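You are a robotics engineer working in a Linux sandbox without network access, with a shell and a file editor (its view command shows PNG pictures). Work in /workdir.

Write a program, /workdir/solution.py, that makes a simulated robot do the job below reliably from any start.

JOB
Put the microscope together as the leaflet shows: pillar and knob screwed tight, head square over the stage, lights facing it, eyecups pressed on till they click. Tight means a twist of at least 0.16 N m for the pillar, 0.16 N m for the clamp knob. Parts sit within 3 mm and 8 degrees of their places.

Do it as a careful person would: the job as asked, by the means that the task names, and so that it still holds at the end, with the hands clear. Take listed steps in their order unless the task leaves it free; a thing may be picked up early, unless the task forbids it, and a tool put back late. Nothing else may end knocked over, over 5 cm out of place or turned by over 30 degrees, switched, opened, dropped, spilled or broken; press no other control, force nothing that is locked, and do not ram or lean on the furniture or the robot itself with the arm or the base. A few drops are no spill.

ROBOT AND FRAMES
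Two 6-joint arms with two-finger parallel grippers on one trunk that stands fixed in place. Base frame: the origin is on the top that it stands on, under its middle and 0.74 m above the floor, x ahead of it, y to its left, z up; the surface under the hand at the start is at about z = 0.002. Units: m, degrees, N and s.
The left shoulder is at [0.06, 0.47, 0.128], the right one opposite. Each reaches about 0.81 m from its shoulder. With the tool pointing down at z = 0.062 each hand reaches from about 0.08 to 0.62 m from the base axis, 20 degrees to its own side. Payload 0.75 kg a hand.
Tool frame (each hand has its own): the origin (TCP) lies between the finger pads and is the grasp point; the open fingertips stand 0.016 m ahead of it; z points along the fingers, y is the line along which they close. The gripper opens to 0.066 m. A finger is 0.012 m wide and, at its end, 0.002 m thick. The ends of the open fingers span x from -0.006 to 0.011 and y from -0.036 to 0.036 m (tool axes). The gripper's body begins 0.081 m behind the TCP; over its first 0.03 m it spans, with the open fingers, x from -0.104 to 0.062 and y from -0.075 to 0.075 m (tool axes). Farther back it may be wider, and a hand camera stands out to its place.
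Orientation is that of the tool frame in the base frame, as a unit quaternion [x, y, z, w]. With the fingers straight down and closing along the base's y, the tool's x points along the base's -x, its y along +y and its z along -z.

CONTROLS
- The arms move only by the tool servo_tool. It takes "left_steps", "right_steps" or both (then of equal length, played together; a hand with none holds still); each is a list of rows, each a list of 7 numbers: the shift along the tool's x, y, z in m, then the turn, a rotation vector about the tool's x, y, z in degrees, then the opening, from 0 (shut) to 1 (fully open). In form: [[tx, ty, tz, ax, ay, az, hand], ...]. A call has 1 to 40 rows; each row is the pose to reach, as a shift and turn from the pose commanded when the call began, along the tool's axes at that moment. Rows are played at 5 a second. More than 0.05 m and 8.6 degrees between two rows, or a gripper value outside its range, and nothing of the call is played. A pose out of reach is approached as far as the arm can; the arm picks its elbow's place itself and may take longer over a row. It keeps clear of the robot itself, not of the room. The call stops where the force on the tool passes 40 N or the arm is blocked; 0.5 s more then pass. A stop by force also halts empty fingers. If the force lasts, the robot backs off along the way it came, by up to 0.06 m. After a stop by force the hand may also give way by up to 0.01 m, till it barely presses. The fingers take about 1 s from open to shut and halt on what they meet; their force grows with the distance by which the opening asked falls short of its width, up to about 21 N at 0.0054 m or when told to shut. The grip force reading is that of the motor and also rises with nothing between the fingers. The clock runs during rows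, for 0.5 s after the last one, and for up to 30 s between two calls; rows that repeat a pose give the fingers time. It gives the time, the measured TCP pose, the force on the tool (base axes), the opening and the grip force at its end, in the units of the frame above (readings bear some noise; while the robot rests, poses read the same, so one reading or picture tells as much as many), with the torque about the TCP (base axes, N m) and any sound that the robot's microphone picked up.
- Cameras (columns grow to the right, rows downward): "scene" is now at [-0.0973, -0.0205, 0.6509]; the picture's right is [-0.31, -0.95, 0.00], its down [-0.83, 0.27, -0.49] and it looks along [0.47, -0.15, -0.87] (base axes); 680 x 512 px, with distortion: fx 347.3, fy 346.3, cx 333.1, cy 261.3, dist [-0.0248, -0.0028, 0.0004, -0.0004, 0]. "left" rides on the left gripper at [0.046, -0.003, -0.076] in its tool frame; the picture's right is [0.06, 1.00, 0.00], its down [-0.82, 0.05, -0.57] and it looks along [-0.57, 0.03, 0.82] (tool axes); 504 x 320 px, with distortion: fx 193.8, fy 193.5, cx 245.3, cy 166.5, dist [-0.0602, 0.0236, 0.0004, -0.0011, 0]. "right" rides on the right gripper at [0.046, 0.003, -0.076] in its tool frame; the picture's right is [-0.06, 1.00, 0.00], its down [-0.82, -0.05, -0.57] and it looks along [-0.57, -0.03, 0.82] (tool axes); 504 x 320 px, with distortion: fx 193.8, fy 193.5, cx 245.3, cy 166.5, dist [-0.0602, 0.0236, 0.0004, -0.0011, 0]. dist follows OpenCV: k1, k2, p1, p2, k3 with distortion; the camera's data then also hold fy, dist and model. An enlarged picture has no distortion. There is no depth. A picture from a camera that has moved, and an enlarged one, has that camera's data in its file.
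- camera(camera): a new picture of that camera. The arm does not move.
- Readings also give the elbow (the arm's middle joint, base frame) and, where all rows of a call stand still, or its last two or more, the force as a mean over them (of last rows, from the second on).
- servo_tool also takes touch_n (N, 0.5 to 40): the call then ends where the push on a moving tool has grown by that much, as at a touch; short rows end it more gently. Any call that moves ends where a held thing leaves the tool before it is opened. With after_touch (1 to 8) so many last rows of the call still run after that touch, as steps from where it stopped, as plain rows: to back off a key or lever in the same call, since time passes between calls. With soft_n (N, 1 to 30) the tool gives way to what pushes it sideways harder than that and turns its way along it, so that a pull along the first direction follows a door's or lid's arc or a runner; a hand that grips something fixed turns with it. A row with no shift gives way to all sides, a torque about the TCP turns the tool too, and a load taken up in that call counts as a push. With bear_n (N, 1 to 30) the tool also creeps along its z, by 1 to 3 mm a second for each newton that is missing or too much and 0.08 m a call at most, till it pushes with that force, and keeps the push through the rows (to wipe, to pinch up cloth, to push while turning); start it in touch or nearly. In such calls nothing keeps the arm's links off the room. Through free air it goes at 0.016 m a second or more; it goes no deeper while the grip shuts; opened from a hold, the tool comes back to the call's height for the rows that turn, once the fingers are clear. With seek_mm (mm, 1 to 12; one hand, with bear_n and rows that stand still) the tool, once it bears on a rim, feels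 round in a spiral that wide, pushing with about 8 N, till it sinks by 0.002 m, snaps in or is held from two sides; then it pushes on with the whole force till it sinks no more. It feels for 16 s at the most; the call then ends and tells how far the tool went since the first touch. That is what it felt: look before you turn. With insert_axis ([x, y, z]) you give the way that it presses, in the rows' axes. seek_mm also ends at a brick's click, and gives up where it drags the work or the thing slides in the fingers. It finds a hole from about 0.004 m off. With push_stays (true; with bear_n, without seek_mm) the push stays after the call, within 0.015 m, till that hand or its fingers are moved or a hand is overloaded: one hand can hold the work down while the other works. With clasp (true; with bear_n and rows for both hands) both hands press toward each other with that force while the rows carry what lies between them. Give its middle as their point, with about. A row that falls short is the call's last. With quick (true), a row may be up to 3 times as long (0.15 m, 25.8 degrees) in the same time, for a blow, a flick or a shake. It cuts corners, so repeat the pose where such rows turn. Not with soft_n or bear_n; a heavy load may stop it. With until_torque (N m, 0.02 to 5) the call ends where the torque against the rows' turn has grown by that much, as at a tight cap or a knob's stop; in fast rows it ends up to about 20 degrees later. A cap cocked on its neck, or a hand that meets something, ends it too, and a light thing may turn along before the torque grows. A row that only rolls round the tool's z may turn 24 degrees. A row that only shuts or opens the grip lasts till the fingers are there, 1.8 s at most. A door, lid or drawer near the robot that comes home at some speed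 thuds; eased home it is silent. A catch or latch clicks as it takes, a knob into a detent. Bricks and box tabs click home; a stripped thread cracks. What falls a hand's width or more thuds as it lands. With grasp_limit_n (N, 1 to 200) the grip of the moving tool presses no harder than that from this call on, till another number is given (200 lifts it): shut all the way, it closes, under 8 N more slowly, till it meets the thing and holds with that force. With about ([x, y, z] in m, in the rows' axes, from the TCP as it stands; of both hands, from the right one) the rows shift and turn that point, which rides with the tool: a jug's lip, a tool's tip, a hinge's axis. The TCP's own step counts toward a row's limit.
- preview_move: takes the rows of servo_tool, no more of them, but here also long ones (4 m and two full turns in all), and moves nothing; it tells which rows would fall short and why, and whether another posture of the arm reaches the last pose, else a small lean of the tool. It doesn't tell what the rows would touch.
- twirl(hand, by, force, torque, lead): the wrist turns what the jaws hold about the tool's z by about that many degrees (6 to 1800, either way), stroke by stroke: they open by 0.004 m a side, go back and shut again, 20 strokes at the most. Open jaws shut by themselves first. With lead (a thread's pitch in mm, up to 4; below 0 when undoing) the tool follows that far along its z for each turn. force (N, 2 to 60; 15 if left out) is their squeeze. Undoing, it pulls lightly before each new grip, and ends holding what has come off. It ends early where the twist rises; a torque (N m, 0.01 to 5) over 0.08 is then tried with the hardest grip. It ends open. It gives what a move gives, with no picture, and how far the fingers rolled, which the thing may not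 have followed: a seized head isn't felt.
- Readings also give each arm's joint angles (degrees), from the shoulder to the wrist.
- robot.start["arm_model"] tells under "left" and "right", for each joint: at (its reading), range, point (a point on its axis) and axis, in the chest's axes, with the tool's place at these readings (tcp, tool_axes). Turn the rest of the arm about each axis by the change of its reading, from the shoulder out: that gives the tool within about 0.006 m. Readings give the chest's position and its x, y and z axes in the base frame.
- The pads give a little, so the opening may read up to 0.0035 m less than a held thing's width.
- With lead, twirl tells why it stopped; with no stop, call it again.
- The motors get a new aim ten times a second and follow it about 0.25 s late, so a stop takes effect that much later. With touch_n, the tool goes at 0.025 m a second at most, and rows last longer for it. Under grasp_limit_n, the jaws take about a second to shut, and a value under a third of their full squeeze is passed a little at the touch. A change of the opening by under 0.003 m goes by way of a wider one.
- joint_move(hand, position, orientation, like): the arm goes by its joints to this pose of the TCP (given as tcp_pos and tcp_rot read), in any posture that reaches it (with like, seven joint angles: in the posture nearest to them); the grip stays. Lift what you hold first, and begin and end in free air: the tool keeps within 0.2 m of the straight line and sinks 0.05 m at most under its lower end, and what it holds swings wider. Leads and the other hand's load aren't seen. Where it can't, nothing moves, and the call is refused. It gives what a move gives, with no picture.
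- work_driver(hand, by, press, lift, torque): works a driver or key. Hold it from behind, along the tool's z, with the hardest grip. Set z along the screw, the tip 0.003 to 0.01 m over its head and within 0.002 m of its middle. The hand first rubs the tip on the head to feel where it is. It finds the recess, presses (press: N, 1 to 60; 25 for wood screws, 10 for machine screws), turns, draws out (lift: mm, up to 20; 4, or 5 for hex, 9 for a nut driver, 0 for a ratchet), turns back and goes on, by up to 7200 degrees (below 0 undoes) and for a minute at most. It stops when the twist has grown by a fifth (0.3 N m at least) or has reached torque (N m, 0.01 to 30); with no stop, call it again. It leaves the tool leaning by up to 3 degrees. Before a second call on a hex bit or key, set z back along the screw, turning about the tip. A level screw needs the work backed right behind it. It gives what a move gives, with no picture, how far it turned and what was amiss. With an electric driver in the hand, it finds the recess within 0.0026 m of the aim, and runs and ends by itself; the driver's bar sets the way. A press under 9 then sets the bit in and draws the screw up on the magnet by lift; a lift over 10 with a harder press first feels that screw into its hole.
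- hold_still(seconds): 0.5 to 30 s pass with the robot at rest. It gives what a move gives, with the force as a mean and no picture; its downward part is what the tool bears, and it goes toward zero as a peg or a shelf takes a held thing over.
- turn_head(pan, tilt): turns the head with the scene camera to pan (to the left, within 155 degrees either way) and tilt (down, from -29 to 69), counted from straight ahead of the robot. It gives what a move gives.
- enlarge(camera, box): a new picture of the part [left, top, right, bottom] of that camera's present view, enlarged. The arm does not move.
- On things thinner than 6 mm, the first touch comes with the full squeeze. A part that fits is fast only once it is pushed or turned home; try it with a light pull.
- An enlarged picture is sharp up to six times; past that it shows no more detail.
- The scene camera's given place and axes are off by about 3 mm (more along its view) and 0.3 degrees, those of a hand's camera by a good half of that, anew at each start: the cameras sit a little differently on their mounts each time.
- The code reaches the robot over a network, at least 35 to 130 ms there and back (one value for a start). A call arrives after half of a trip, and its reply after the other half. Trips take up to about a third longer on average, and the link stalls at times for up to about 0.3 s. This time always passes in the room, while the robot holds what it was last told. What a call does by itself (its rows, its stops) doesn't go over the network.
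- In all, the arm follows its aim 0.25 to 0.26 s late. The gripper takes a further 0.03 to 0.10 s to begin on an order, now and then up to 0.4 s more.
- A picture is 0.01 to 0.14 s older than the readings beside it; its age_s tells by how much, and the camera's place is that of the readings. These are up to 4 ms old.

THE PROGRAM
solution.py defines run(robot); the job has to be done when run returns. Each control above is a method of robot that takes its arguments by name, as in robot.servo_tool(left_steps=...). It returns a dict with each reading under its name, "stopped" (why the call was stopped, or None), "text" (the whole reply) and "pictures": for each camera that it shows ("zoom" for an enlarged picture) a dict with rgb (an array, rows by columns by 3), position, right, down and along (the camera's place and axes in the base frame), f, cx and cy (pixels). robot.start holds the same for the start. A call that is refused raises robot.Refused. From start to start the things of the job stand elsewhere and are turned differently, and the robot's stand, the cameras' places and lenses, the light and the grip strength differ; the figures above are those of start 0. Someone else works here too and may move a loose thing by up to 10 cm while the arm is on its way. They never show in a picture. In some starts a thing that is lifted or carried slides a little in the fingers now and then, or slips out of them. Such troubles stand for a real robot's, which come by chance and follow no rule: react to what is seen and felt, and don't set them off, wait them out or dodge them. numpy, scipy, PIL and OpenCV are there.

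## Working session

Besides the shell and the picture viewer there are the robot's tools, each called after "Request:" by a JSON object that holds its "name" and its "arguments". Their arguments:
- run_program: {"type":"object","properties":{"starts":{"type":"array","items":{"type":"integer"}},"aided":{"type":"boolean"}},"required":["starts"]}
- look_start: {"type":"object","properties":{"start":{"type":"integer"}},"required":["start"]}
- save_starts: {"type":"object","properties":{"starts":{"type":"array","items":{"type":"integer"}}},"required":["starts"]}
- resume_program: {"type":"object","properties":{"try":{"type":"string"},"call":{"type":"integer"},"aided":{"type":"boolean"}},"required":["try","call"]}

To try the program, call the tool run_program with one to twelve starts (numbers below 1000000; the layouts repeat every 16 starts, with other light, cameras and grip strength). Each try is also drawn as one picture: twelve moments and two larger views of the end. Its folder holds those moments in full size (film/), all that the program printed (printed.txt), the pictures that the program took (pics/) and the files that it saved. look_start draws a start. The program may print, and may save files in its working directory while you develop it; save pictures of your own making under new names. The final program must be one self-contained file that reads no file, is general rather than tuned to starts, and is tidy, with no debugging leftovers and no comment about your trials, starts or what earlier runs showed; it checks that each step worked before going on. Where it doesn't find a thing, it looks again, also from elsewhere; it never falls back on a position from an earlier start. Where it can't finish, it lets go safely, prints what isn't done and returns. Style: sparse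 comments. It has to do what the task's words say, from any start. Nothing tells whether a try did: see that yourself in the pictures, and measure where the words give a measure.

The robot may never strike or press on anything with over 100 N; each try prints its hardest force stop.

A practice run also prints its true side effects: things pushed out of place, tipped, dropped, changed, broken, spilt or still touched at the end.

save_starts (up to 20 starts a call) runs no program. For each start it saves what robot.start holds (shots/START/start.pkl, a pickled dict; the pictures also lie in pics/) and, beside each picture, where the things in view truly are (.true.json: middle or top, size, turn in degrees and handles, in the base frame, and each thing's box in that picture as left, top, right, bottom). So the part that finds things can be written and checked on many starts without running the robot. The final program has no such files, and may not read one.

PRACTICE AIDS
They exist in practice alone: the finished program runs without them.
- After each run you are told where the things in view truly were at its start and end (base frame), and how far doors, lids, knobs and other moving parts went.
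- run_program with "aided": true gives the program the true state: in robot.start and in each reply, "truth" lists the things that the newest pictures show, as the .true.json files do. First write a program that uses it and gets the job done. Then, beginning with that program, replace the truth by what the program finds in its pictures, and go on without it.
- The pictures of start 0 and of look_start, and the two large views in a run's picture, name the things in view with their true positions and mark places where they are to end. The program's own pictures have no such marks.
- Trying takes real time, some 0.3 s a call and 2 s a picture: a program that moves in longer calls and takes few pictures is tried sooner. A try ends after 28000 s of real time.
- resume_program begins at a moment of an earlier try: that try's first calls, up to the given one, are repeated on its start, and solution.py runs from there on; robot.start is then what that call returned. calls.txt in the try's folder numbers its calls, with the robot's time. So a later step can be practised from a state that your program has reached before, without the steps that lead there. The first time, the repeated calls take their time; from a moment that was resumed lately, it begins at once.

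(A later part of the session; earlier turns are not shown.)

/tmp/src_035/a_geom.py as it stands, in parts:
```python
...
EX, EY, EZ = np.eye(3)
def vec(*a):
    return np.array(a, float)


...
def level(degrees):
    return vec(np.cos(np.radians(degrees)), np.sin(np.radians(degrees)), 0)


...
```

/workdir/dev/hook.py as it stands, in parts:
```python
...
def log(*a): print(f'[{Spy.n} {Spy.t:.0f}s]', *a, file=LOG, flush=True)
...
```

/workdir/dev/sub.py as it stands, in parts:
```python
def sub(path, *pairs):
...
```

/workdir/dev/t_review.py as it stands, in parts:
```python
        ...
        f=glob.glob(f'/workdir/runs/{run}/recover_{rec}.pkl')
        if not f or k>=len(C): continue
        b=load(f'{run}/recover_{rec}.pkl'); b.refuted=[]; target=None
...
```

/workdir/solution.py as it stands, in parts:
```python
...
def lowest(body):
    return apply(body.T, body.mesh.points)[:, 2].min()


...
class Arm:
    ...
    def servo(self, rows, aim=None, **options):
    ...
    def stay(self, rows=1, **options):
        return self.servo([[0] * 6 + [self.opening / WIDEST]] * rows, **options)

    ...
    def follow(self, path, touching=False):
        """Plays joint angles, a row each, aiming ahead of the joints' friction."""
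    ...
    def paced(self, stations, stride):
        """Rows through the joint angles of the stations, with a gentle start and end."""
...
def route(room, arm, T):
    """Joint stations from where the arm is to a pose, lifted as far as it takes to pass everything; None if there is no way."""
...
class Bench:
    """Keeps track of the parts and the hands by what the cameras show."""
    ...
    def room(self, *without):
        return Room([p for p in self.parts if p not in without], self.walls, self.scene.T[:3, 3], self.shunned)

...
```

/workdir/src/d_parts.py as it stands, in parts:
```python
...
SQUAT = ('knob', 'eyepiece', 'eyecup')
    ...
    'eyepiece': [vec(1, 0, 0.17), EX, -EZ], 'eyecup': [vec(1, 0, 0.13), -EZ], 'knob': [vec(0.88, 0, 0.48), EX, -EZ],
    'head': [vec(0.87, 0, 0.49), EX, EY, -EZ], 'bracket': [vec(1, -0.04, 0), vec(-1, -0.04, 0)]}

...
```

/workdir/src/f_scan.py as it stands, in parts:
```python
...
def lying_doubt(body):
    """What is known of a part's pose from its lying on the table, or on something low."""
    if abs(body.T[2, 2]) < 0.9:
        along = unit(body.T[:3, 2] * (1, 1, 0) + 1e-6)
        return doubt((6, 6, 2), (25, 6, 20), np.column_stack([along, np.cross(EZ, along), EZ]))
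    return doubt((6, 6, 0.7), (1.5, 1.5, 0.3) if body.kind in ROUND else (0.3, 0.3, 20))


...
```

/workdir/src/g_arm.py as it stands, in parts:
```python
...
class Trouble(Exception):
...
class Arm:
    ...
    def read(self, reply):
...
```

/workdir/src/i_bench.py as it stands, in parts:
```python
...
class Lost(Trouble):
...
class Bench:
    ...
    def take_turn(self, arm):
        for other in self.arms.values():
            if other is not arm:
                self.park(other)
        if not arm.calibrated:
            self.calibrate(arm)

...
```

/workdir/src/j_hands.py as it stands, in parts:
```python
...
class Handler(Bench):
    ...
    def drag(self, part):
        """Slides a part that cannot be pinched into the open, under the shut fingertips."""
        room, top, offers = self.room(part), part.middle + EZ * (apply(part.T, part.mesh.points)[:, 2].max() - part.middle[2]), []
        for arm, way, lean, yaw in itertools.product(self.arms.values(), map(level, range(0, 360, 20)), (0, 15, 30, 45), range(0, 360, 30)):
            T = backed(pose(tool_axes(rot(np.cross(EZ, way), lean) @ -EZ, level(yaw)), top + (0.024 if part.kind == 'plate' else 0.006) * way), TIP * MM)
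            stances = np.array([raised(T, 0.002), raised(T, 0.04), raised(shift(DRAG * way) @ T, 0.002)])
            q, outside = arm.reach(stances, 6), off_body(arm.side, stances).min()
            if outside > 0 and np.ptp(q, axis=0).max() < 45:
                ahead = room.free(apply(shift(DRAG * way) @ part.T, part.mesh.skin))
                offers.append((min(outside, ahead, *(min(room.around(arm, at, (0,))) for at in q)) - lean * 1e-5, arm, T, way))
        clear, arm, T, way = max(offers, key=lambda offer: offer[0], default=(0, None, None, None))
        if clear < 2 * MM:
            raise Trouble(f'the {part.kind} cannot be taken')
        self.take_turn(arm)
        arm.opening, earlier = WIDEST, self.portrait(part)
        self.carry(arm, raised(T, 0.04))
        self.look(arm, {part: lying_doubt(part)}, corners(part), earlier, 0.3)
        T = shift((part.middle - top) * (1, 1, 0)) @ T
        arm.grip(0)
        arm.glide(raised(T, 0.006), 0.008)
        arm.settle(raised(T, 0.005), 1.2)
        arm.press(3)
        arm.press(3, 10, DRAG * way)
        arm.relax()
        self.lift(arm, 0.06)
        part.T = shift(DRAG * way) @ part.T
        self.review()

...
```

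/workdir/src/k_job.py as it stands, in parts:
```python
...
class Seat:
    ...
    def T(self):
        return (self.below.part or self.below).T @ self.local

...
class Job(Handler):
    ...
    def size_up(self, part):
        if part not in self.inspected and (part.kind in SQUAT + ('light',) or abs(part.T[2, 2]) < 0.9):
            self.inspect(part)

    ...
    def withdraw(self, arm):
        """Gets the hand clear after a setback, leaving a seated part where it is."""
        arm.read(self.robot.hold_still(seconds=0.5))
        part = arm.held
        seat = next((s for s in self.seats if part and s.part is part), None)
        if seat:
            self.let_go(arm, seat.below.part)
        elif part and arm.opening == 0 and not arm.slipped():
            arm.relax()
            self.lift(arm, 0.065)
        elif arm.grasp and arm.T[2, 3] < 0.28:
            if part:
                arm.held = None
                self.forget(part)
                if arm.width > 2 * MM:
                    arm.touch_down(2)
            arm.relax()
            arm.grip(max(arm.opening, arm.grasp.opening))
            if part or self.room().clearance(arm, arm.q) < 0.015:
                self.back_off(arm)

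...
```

View /tmp/a.png

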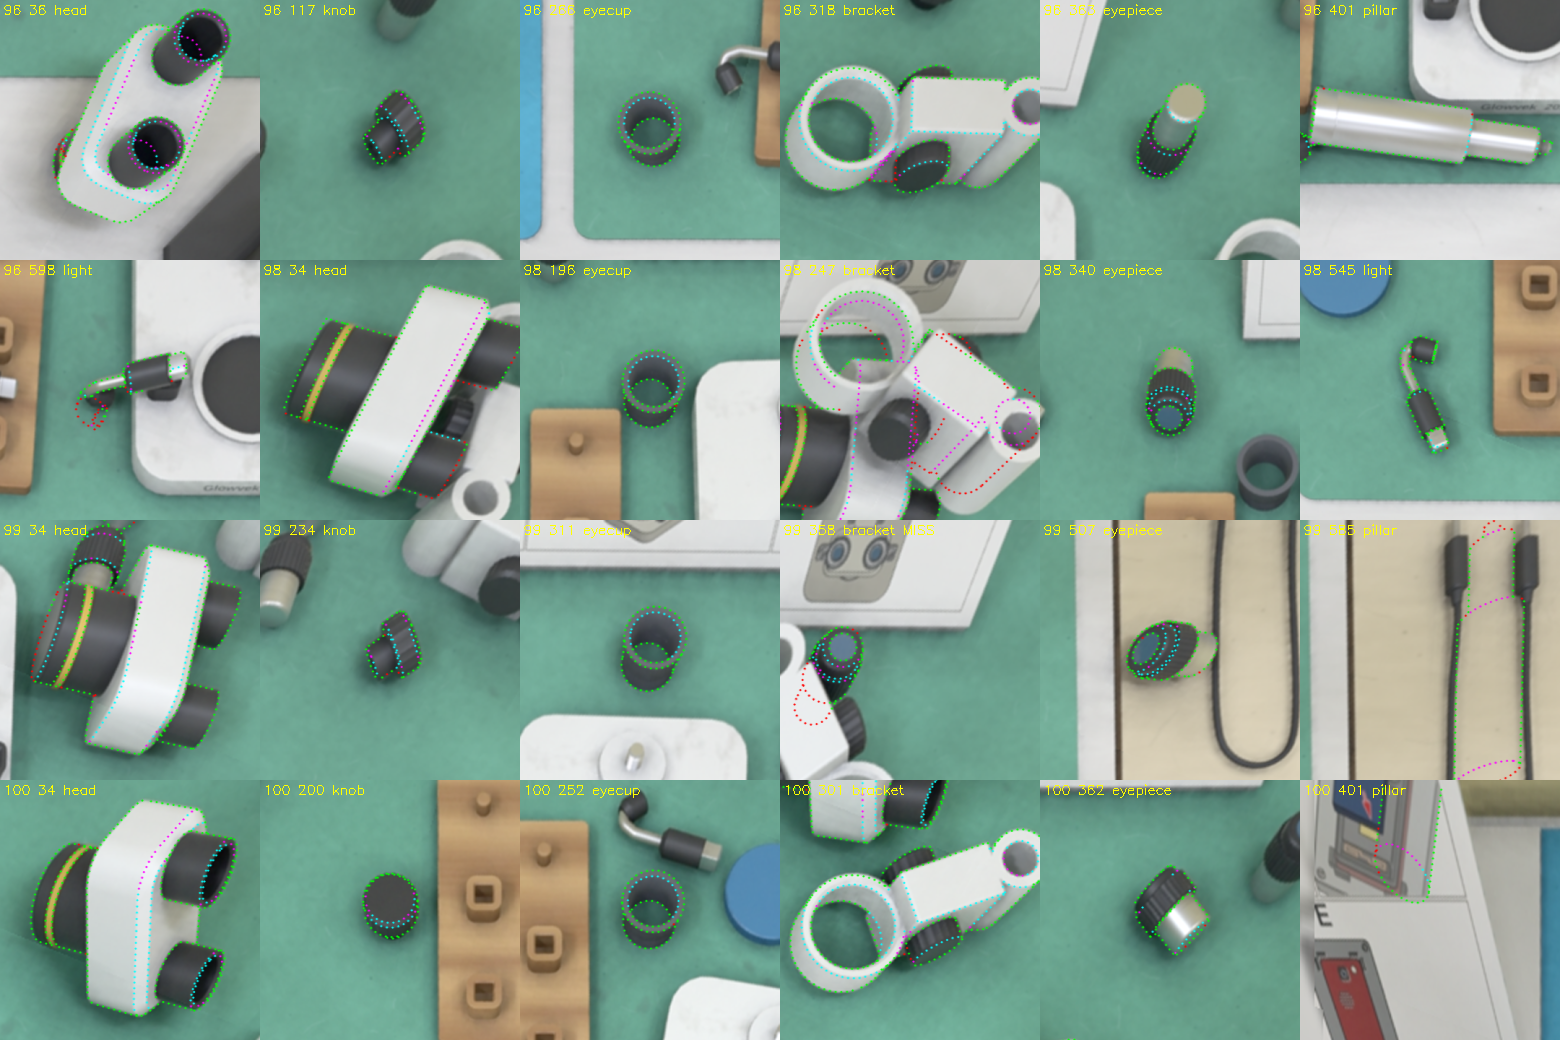

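View /tmp/b.png

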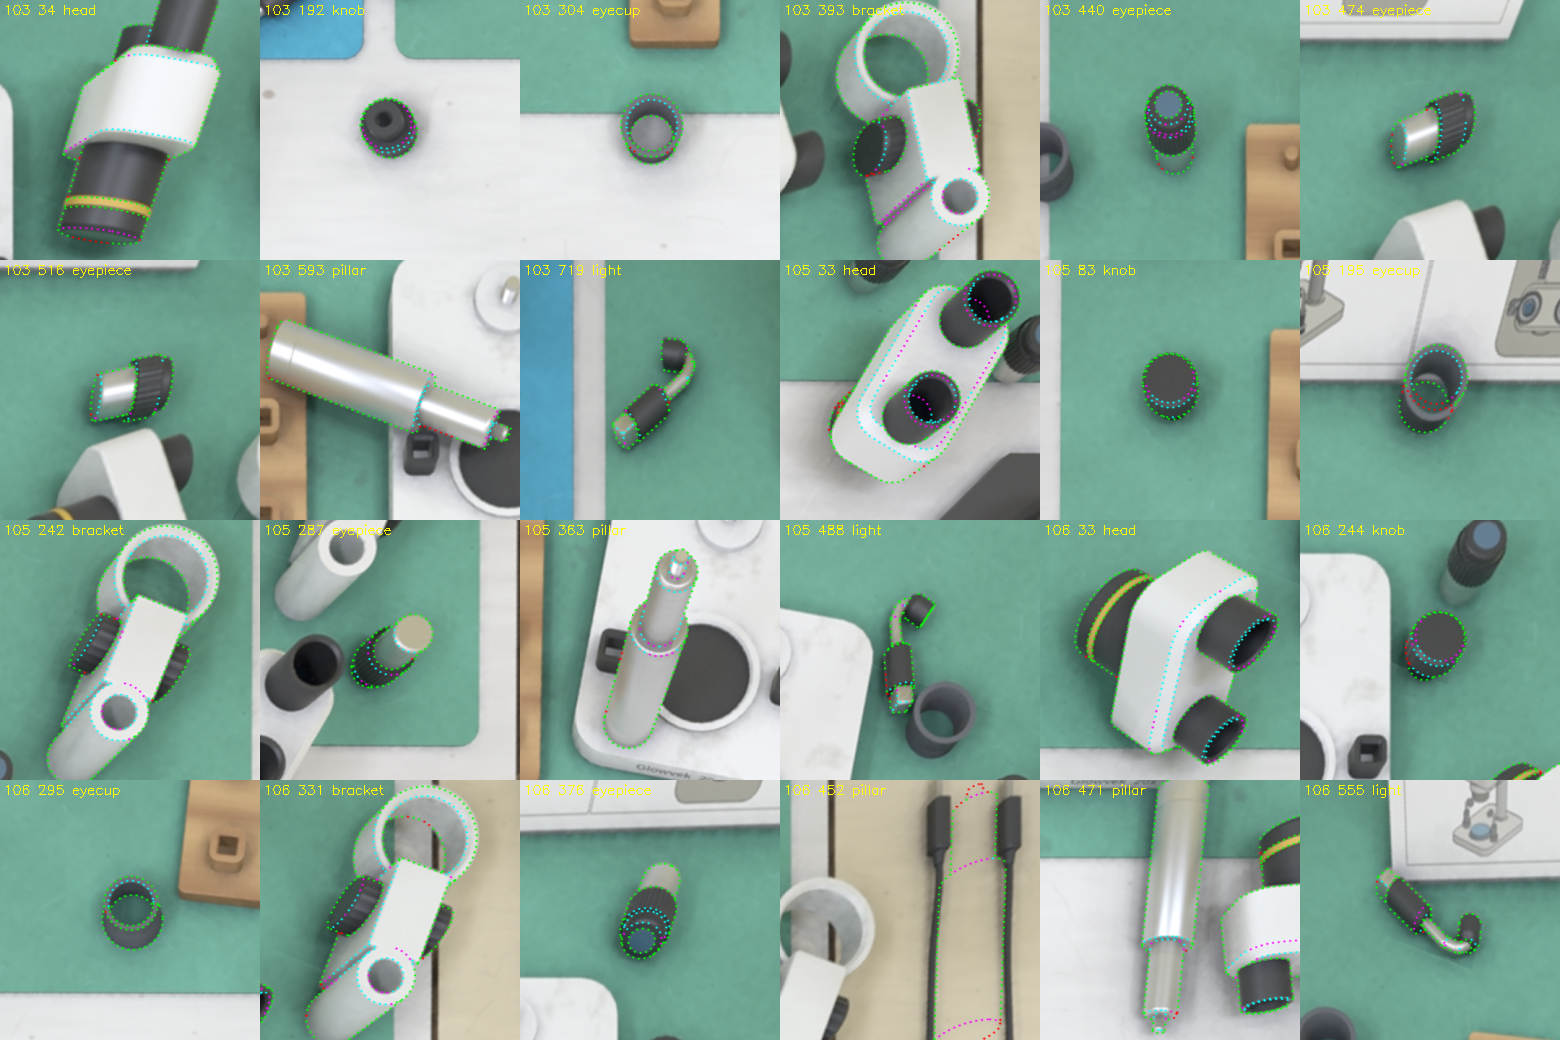

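```bash
cd /workdir; sed -n '/^def doubt/,$p' src/e_view.py
```

```text
def doubt(mm, degrees, axes=None, pivot=np.zeros(3)):
    """Information matrix of a pose known to so many mm and degrees, along the axes and about a pivot off its origin."""
    sigma = np.r_[np.broadcast_to(mm, 3) * MM, np.radians(np.broadcast_to(degrees, 3))]
    A = np.kron(np.eye(2), np.eye(3) if axes is None else axes[:3, :3])
    A[3:] += np.cross(pivot, A[:3].T).T
    return A @ np.diag(sigma ** -2.0) @ A.T


def fit(views, bodies, free, others=(), reaches=(6, 2.5, 1.2), priors=None, most=350):
    """Moves the free bodies (a dict of their information matrices) till the outlines lie on the pictures' edges.

    Reaches are in mm. Returns the share of the outlines that was found, and the covariance of the free poses."""
    movers = list(free)
    start = {b: (priors or {}).get(b, b.local) for b in movers}
    scene = list(bodies) + [b for b in others if b not in bodies]
    for reach in reaches:
        outlines = [Outline(v, b, scene, most=most) for v in views for b in bodies]
        for o in outlines:
            o.scale = o.view.scale(o.body.middle) * MM
            o.reach = float(np.clip(reach * o.scale, 3, 70))
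            o.search(o.reach)
        for width in (0.6, 0.5, 0.4, 0.3, 0.25, 0.2):
            H, rhs = np.zeros((6 * len(movers),) * 2), np.zeros(6 * len(movers))
            for k, b in enumerate(movers):
                s = slice(6 * k, 6 * k + 6)
                H[s, s] = free[b]
                rhs[s] = free[b] @ gap(b.T, start[b] if b.parent is None else b.parent.T @ start[b])
            for o in outlines:
                if len(o.at):
                    blur = max(width * o.reach, 0.9)
                    way, trust = o.match(blur)
                    J = slopes(o, movers)
                    w = trust / (1.0 + (0.3 * o.scale) ** 2 + (0.7 * blur) ** 2)
                    swell = w * o.outward / np.sqrt(w @ o.outward ** 2 + (0.3 + 0.15 * o.scale) ** -2)
                    H += J.T @ (J * w[:, None]) - np.outer(swell @ J, swell @ J)
                    rhs += J.T @ (w * way) - (swell @ J) * (swell @ way)
            step = np.linalg.solve(H, rhs) if movers else ()
            locals_ = []
            for k, b in enumerate(movers):
                T = moved(b.T, step[6 * k:6 * k + 6])
                locals_.append(T if b.parent is None else inv(b.parent.T) @ T)
            for b, local in zip(movers, locals_):
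                b.local = local
    found, sought = np.sum([o.support(max(1.2, 0.35 * o.scale)) for o in outlines], 0)
    return found / (sought + 5), np.linalg.inv(H)
```

```bash
cd /workdir; cat > /tmp/e2.py <<'E'
exec(open('/workdir/dev/sub.py').read())
sub('src/d_parts.py', "    'head': [vec(0.87, 0, 0.49), EX, EY, -EZ], 'bracket': [vec(1, -0.04, 0), vec(-1, -0.04, 0)]}",
"""    'head': [vec(0.87, 0, 0.49), EX, EY, vec(0, 0.94, 0.35), vec(0, 0.94, -0.35), -EZ],
    'bracket': [EX, -EX] + [0.4 * level(a) + EZ for a in range(0, 360, 60)]}""")
sub('src/f_scan.py', "    if abs(body.T[2, 2]) < 0.9:\n        along", "    if abs(body.T[2, 2]) < 0.97:\n        along")
sub('src/k_job.py', "(part.kind in SQUAT + ('light',) or abs(part.T[2, 2]) < 0.9)", "(part.kind in SQUAT + ('light',) or part.T[2, 2] < 0.999)")
sub('src/j_hands.py', "            raise Trouble(f'the {part.kind} cannot be taken')\n        self.take_turn(arm)", "            raise Lost(part, 'cannot be taken')\n        self.take_turn(arm)")
E
python /tmp/e2.py; sed -i 's/        if not f or k>=len(C): continue/        if not f or k>=len(C) or kind not in os.environ.get("K",kind): continue/' dev/t_review.py; K=bracket python dev/t_review.py /tmp/a.png 035_start98 035_start99 035_start100 035_start96 035_start103 035_start106 | cut -c5-230
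```

```text
start98 247 bracket 47s missing [] head q0.79 [ 329. -380.   27.] up [ 0.04  1.   -0.02] low -2 | bracket q0.50 [ 374. -422.   23.] up [0. 0. 1.] low 1
start99 358 bracket 28s missing [] bracket q0.87 [ 440. -315.   28.] up [0.43 0.01 0.9 ] low 1 | eyepiece q0.88 [ 501. -329.   21.] up [-0.   -0.01  1.  ] low 1 | eyepiece q0.80 [ 444. -269.   13.] up [ 0.99 -0.17  0.04] low -
start100 301 bracket 42s missing [] bracket q0.94 [ 281. -366.   23.] up [-0. -0.  1.] low 1 | head q0.97 [ 366. -317.   46.] up [0.87 0.01 0.5 ] low -0
start96 318 bracket 25s missing [] bracket q0.91 [ 377. -417.   23.] up [-0. -0.  1.] low 1
start103 393 bracket 31s missing [] bracket q0.88 [ 359. -492.   23.] up [-0. -0.  1.] low 1
start106 331 bracket 48s missing [] head q0.97 [ 239. -353.   48.] up [0.87 0.   0.5 ] low 2 | bracket q0.90 [ 322. -504.   23.] up [-0. -0.  1.] low 1
```

View /tmp/a.png

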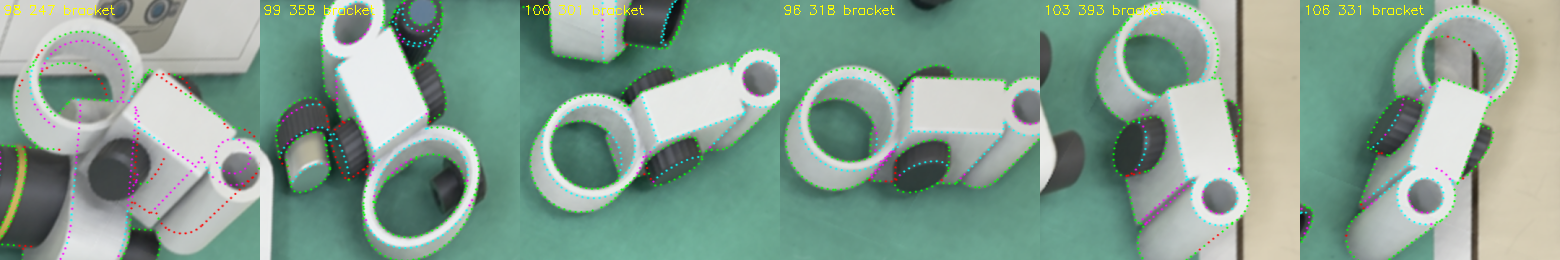

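```bash
cd /workdir; cat > /tmp/e3.py <<'E'
exec(open('/workdir/dev/sub.py').read())
sub('src/k_job.py', "        elif arm.grasp and arm.T[2, 3] < 0.28:", "        elif arm.grasp:")
E
python /tmp/e3.py; cat > dev/inject.py <<'E'

# ---- fault injection, development only
FAULTS = []
_carry = Bench.carry
def carry(self, arm, T):
    if arm.held and arm.held.kind in FAULTS and not any(s.part is arm.held for s in self.seats):
        FAULTS.remove(arm.held.kind)
        stations = route(self.room(arm.held), arm, T)
        if stations:
            path = arm.paced(stations, 0.03)
            arm.follow(path[:max(1, int(len(path) * CHANCE.uniform(0.0, 1.0)))])
            log('INJECT drop', arm.held.kind, arm.held.middle * 1000, 'lowest', round(lowest(arm.held) * 1000))
            arm.servo([[0] * 6 + [1]] * 2); arm.stay(2)
            raise Trouble('injected drop')
    return _carry(self, arm, T)
Bench.carry = carry
_run2 = run
def run(robot):
    global CHANCE
    CHANCE = np.random.default_rng(int(robot.start['pictures']['scene']['rgb'].sum()))
    FAULTS.extend(str(f) for f in CHANCE.choice(['head', 'head', 'bracket', 'bracket', 'pillar', 'plate', 'light', 'knob', 'eyepiece', 'eyepiece', 'eyecup', 'eyecup'], 2, replace=False))
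    FAULTS[:] = sorted(set(FAULTS))
    log('FAULTS', FAULTS)
    _run2(robot)
E
dev/build.sh dev/hook.py dev/inject.py; python -m pyflakes solution.py 2>/dev/null | head; python -c "
import ast;ast.parse(open('solution.py').read())"; timeout 550 python dev/t_plan.py "[0]" | tail -15 | cut -c1-160
```

```text
0 17 moves 72s plate(0.09,-0.09) 2.6r8 2s; light(0.30,-0.02) 4.0l-60[z27 o9]>(0.10,0.13) 16s; light(0.12,0.10) 4.5r-52[z19 o16] 10s; pillar(0.30,-0.09) 0.3r15>(
```

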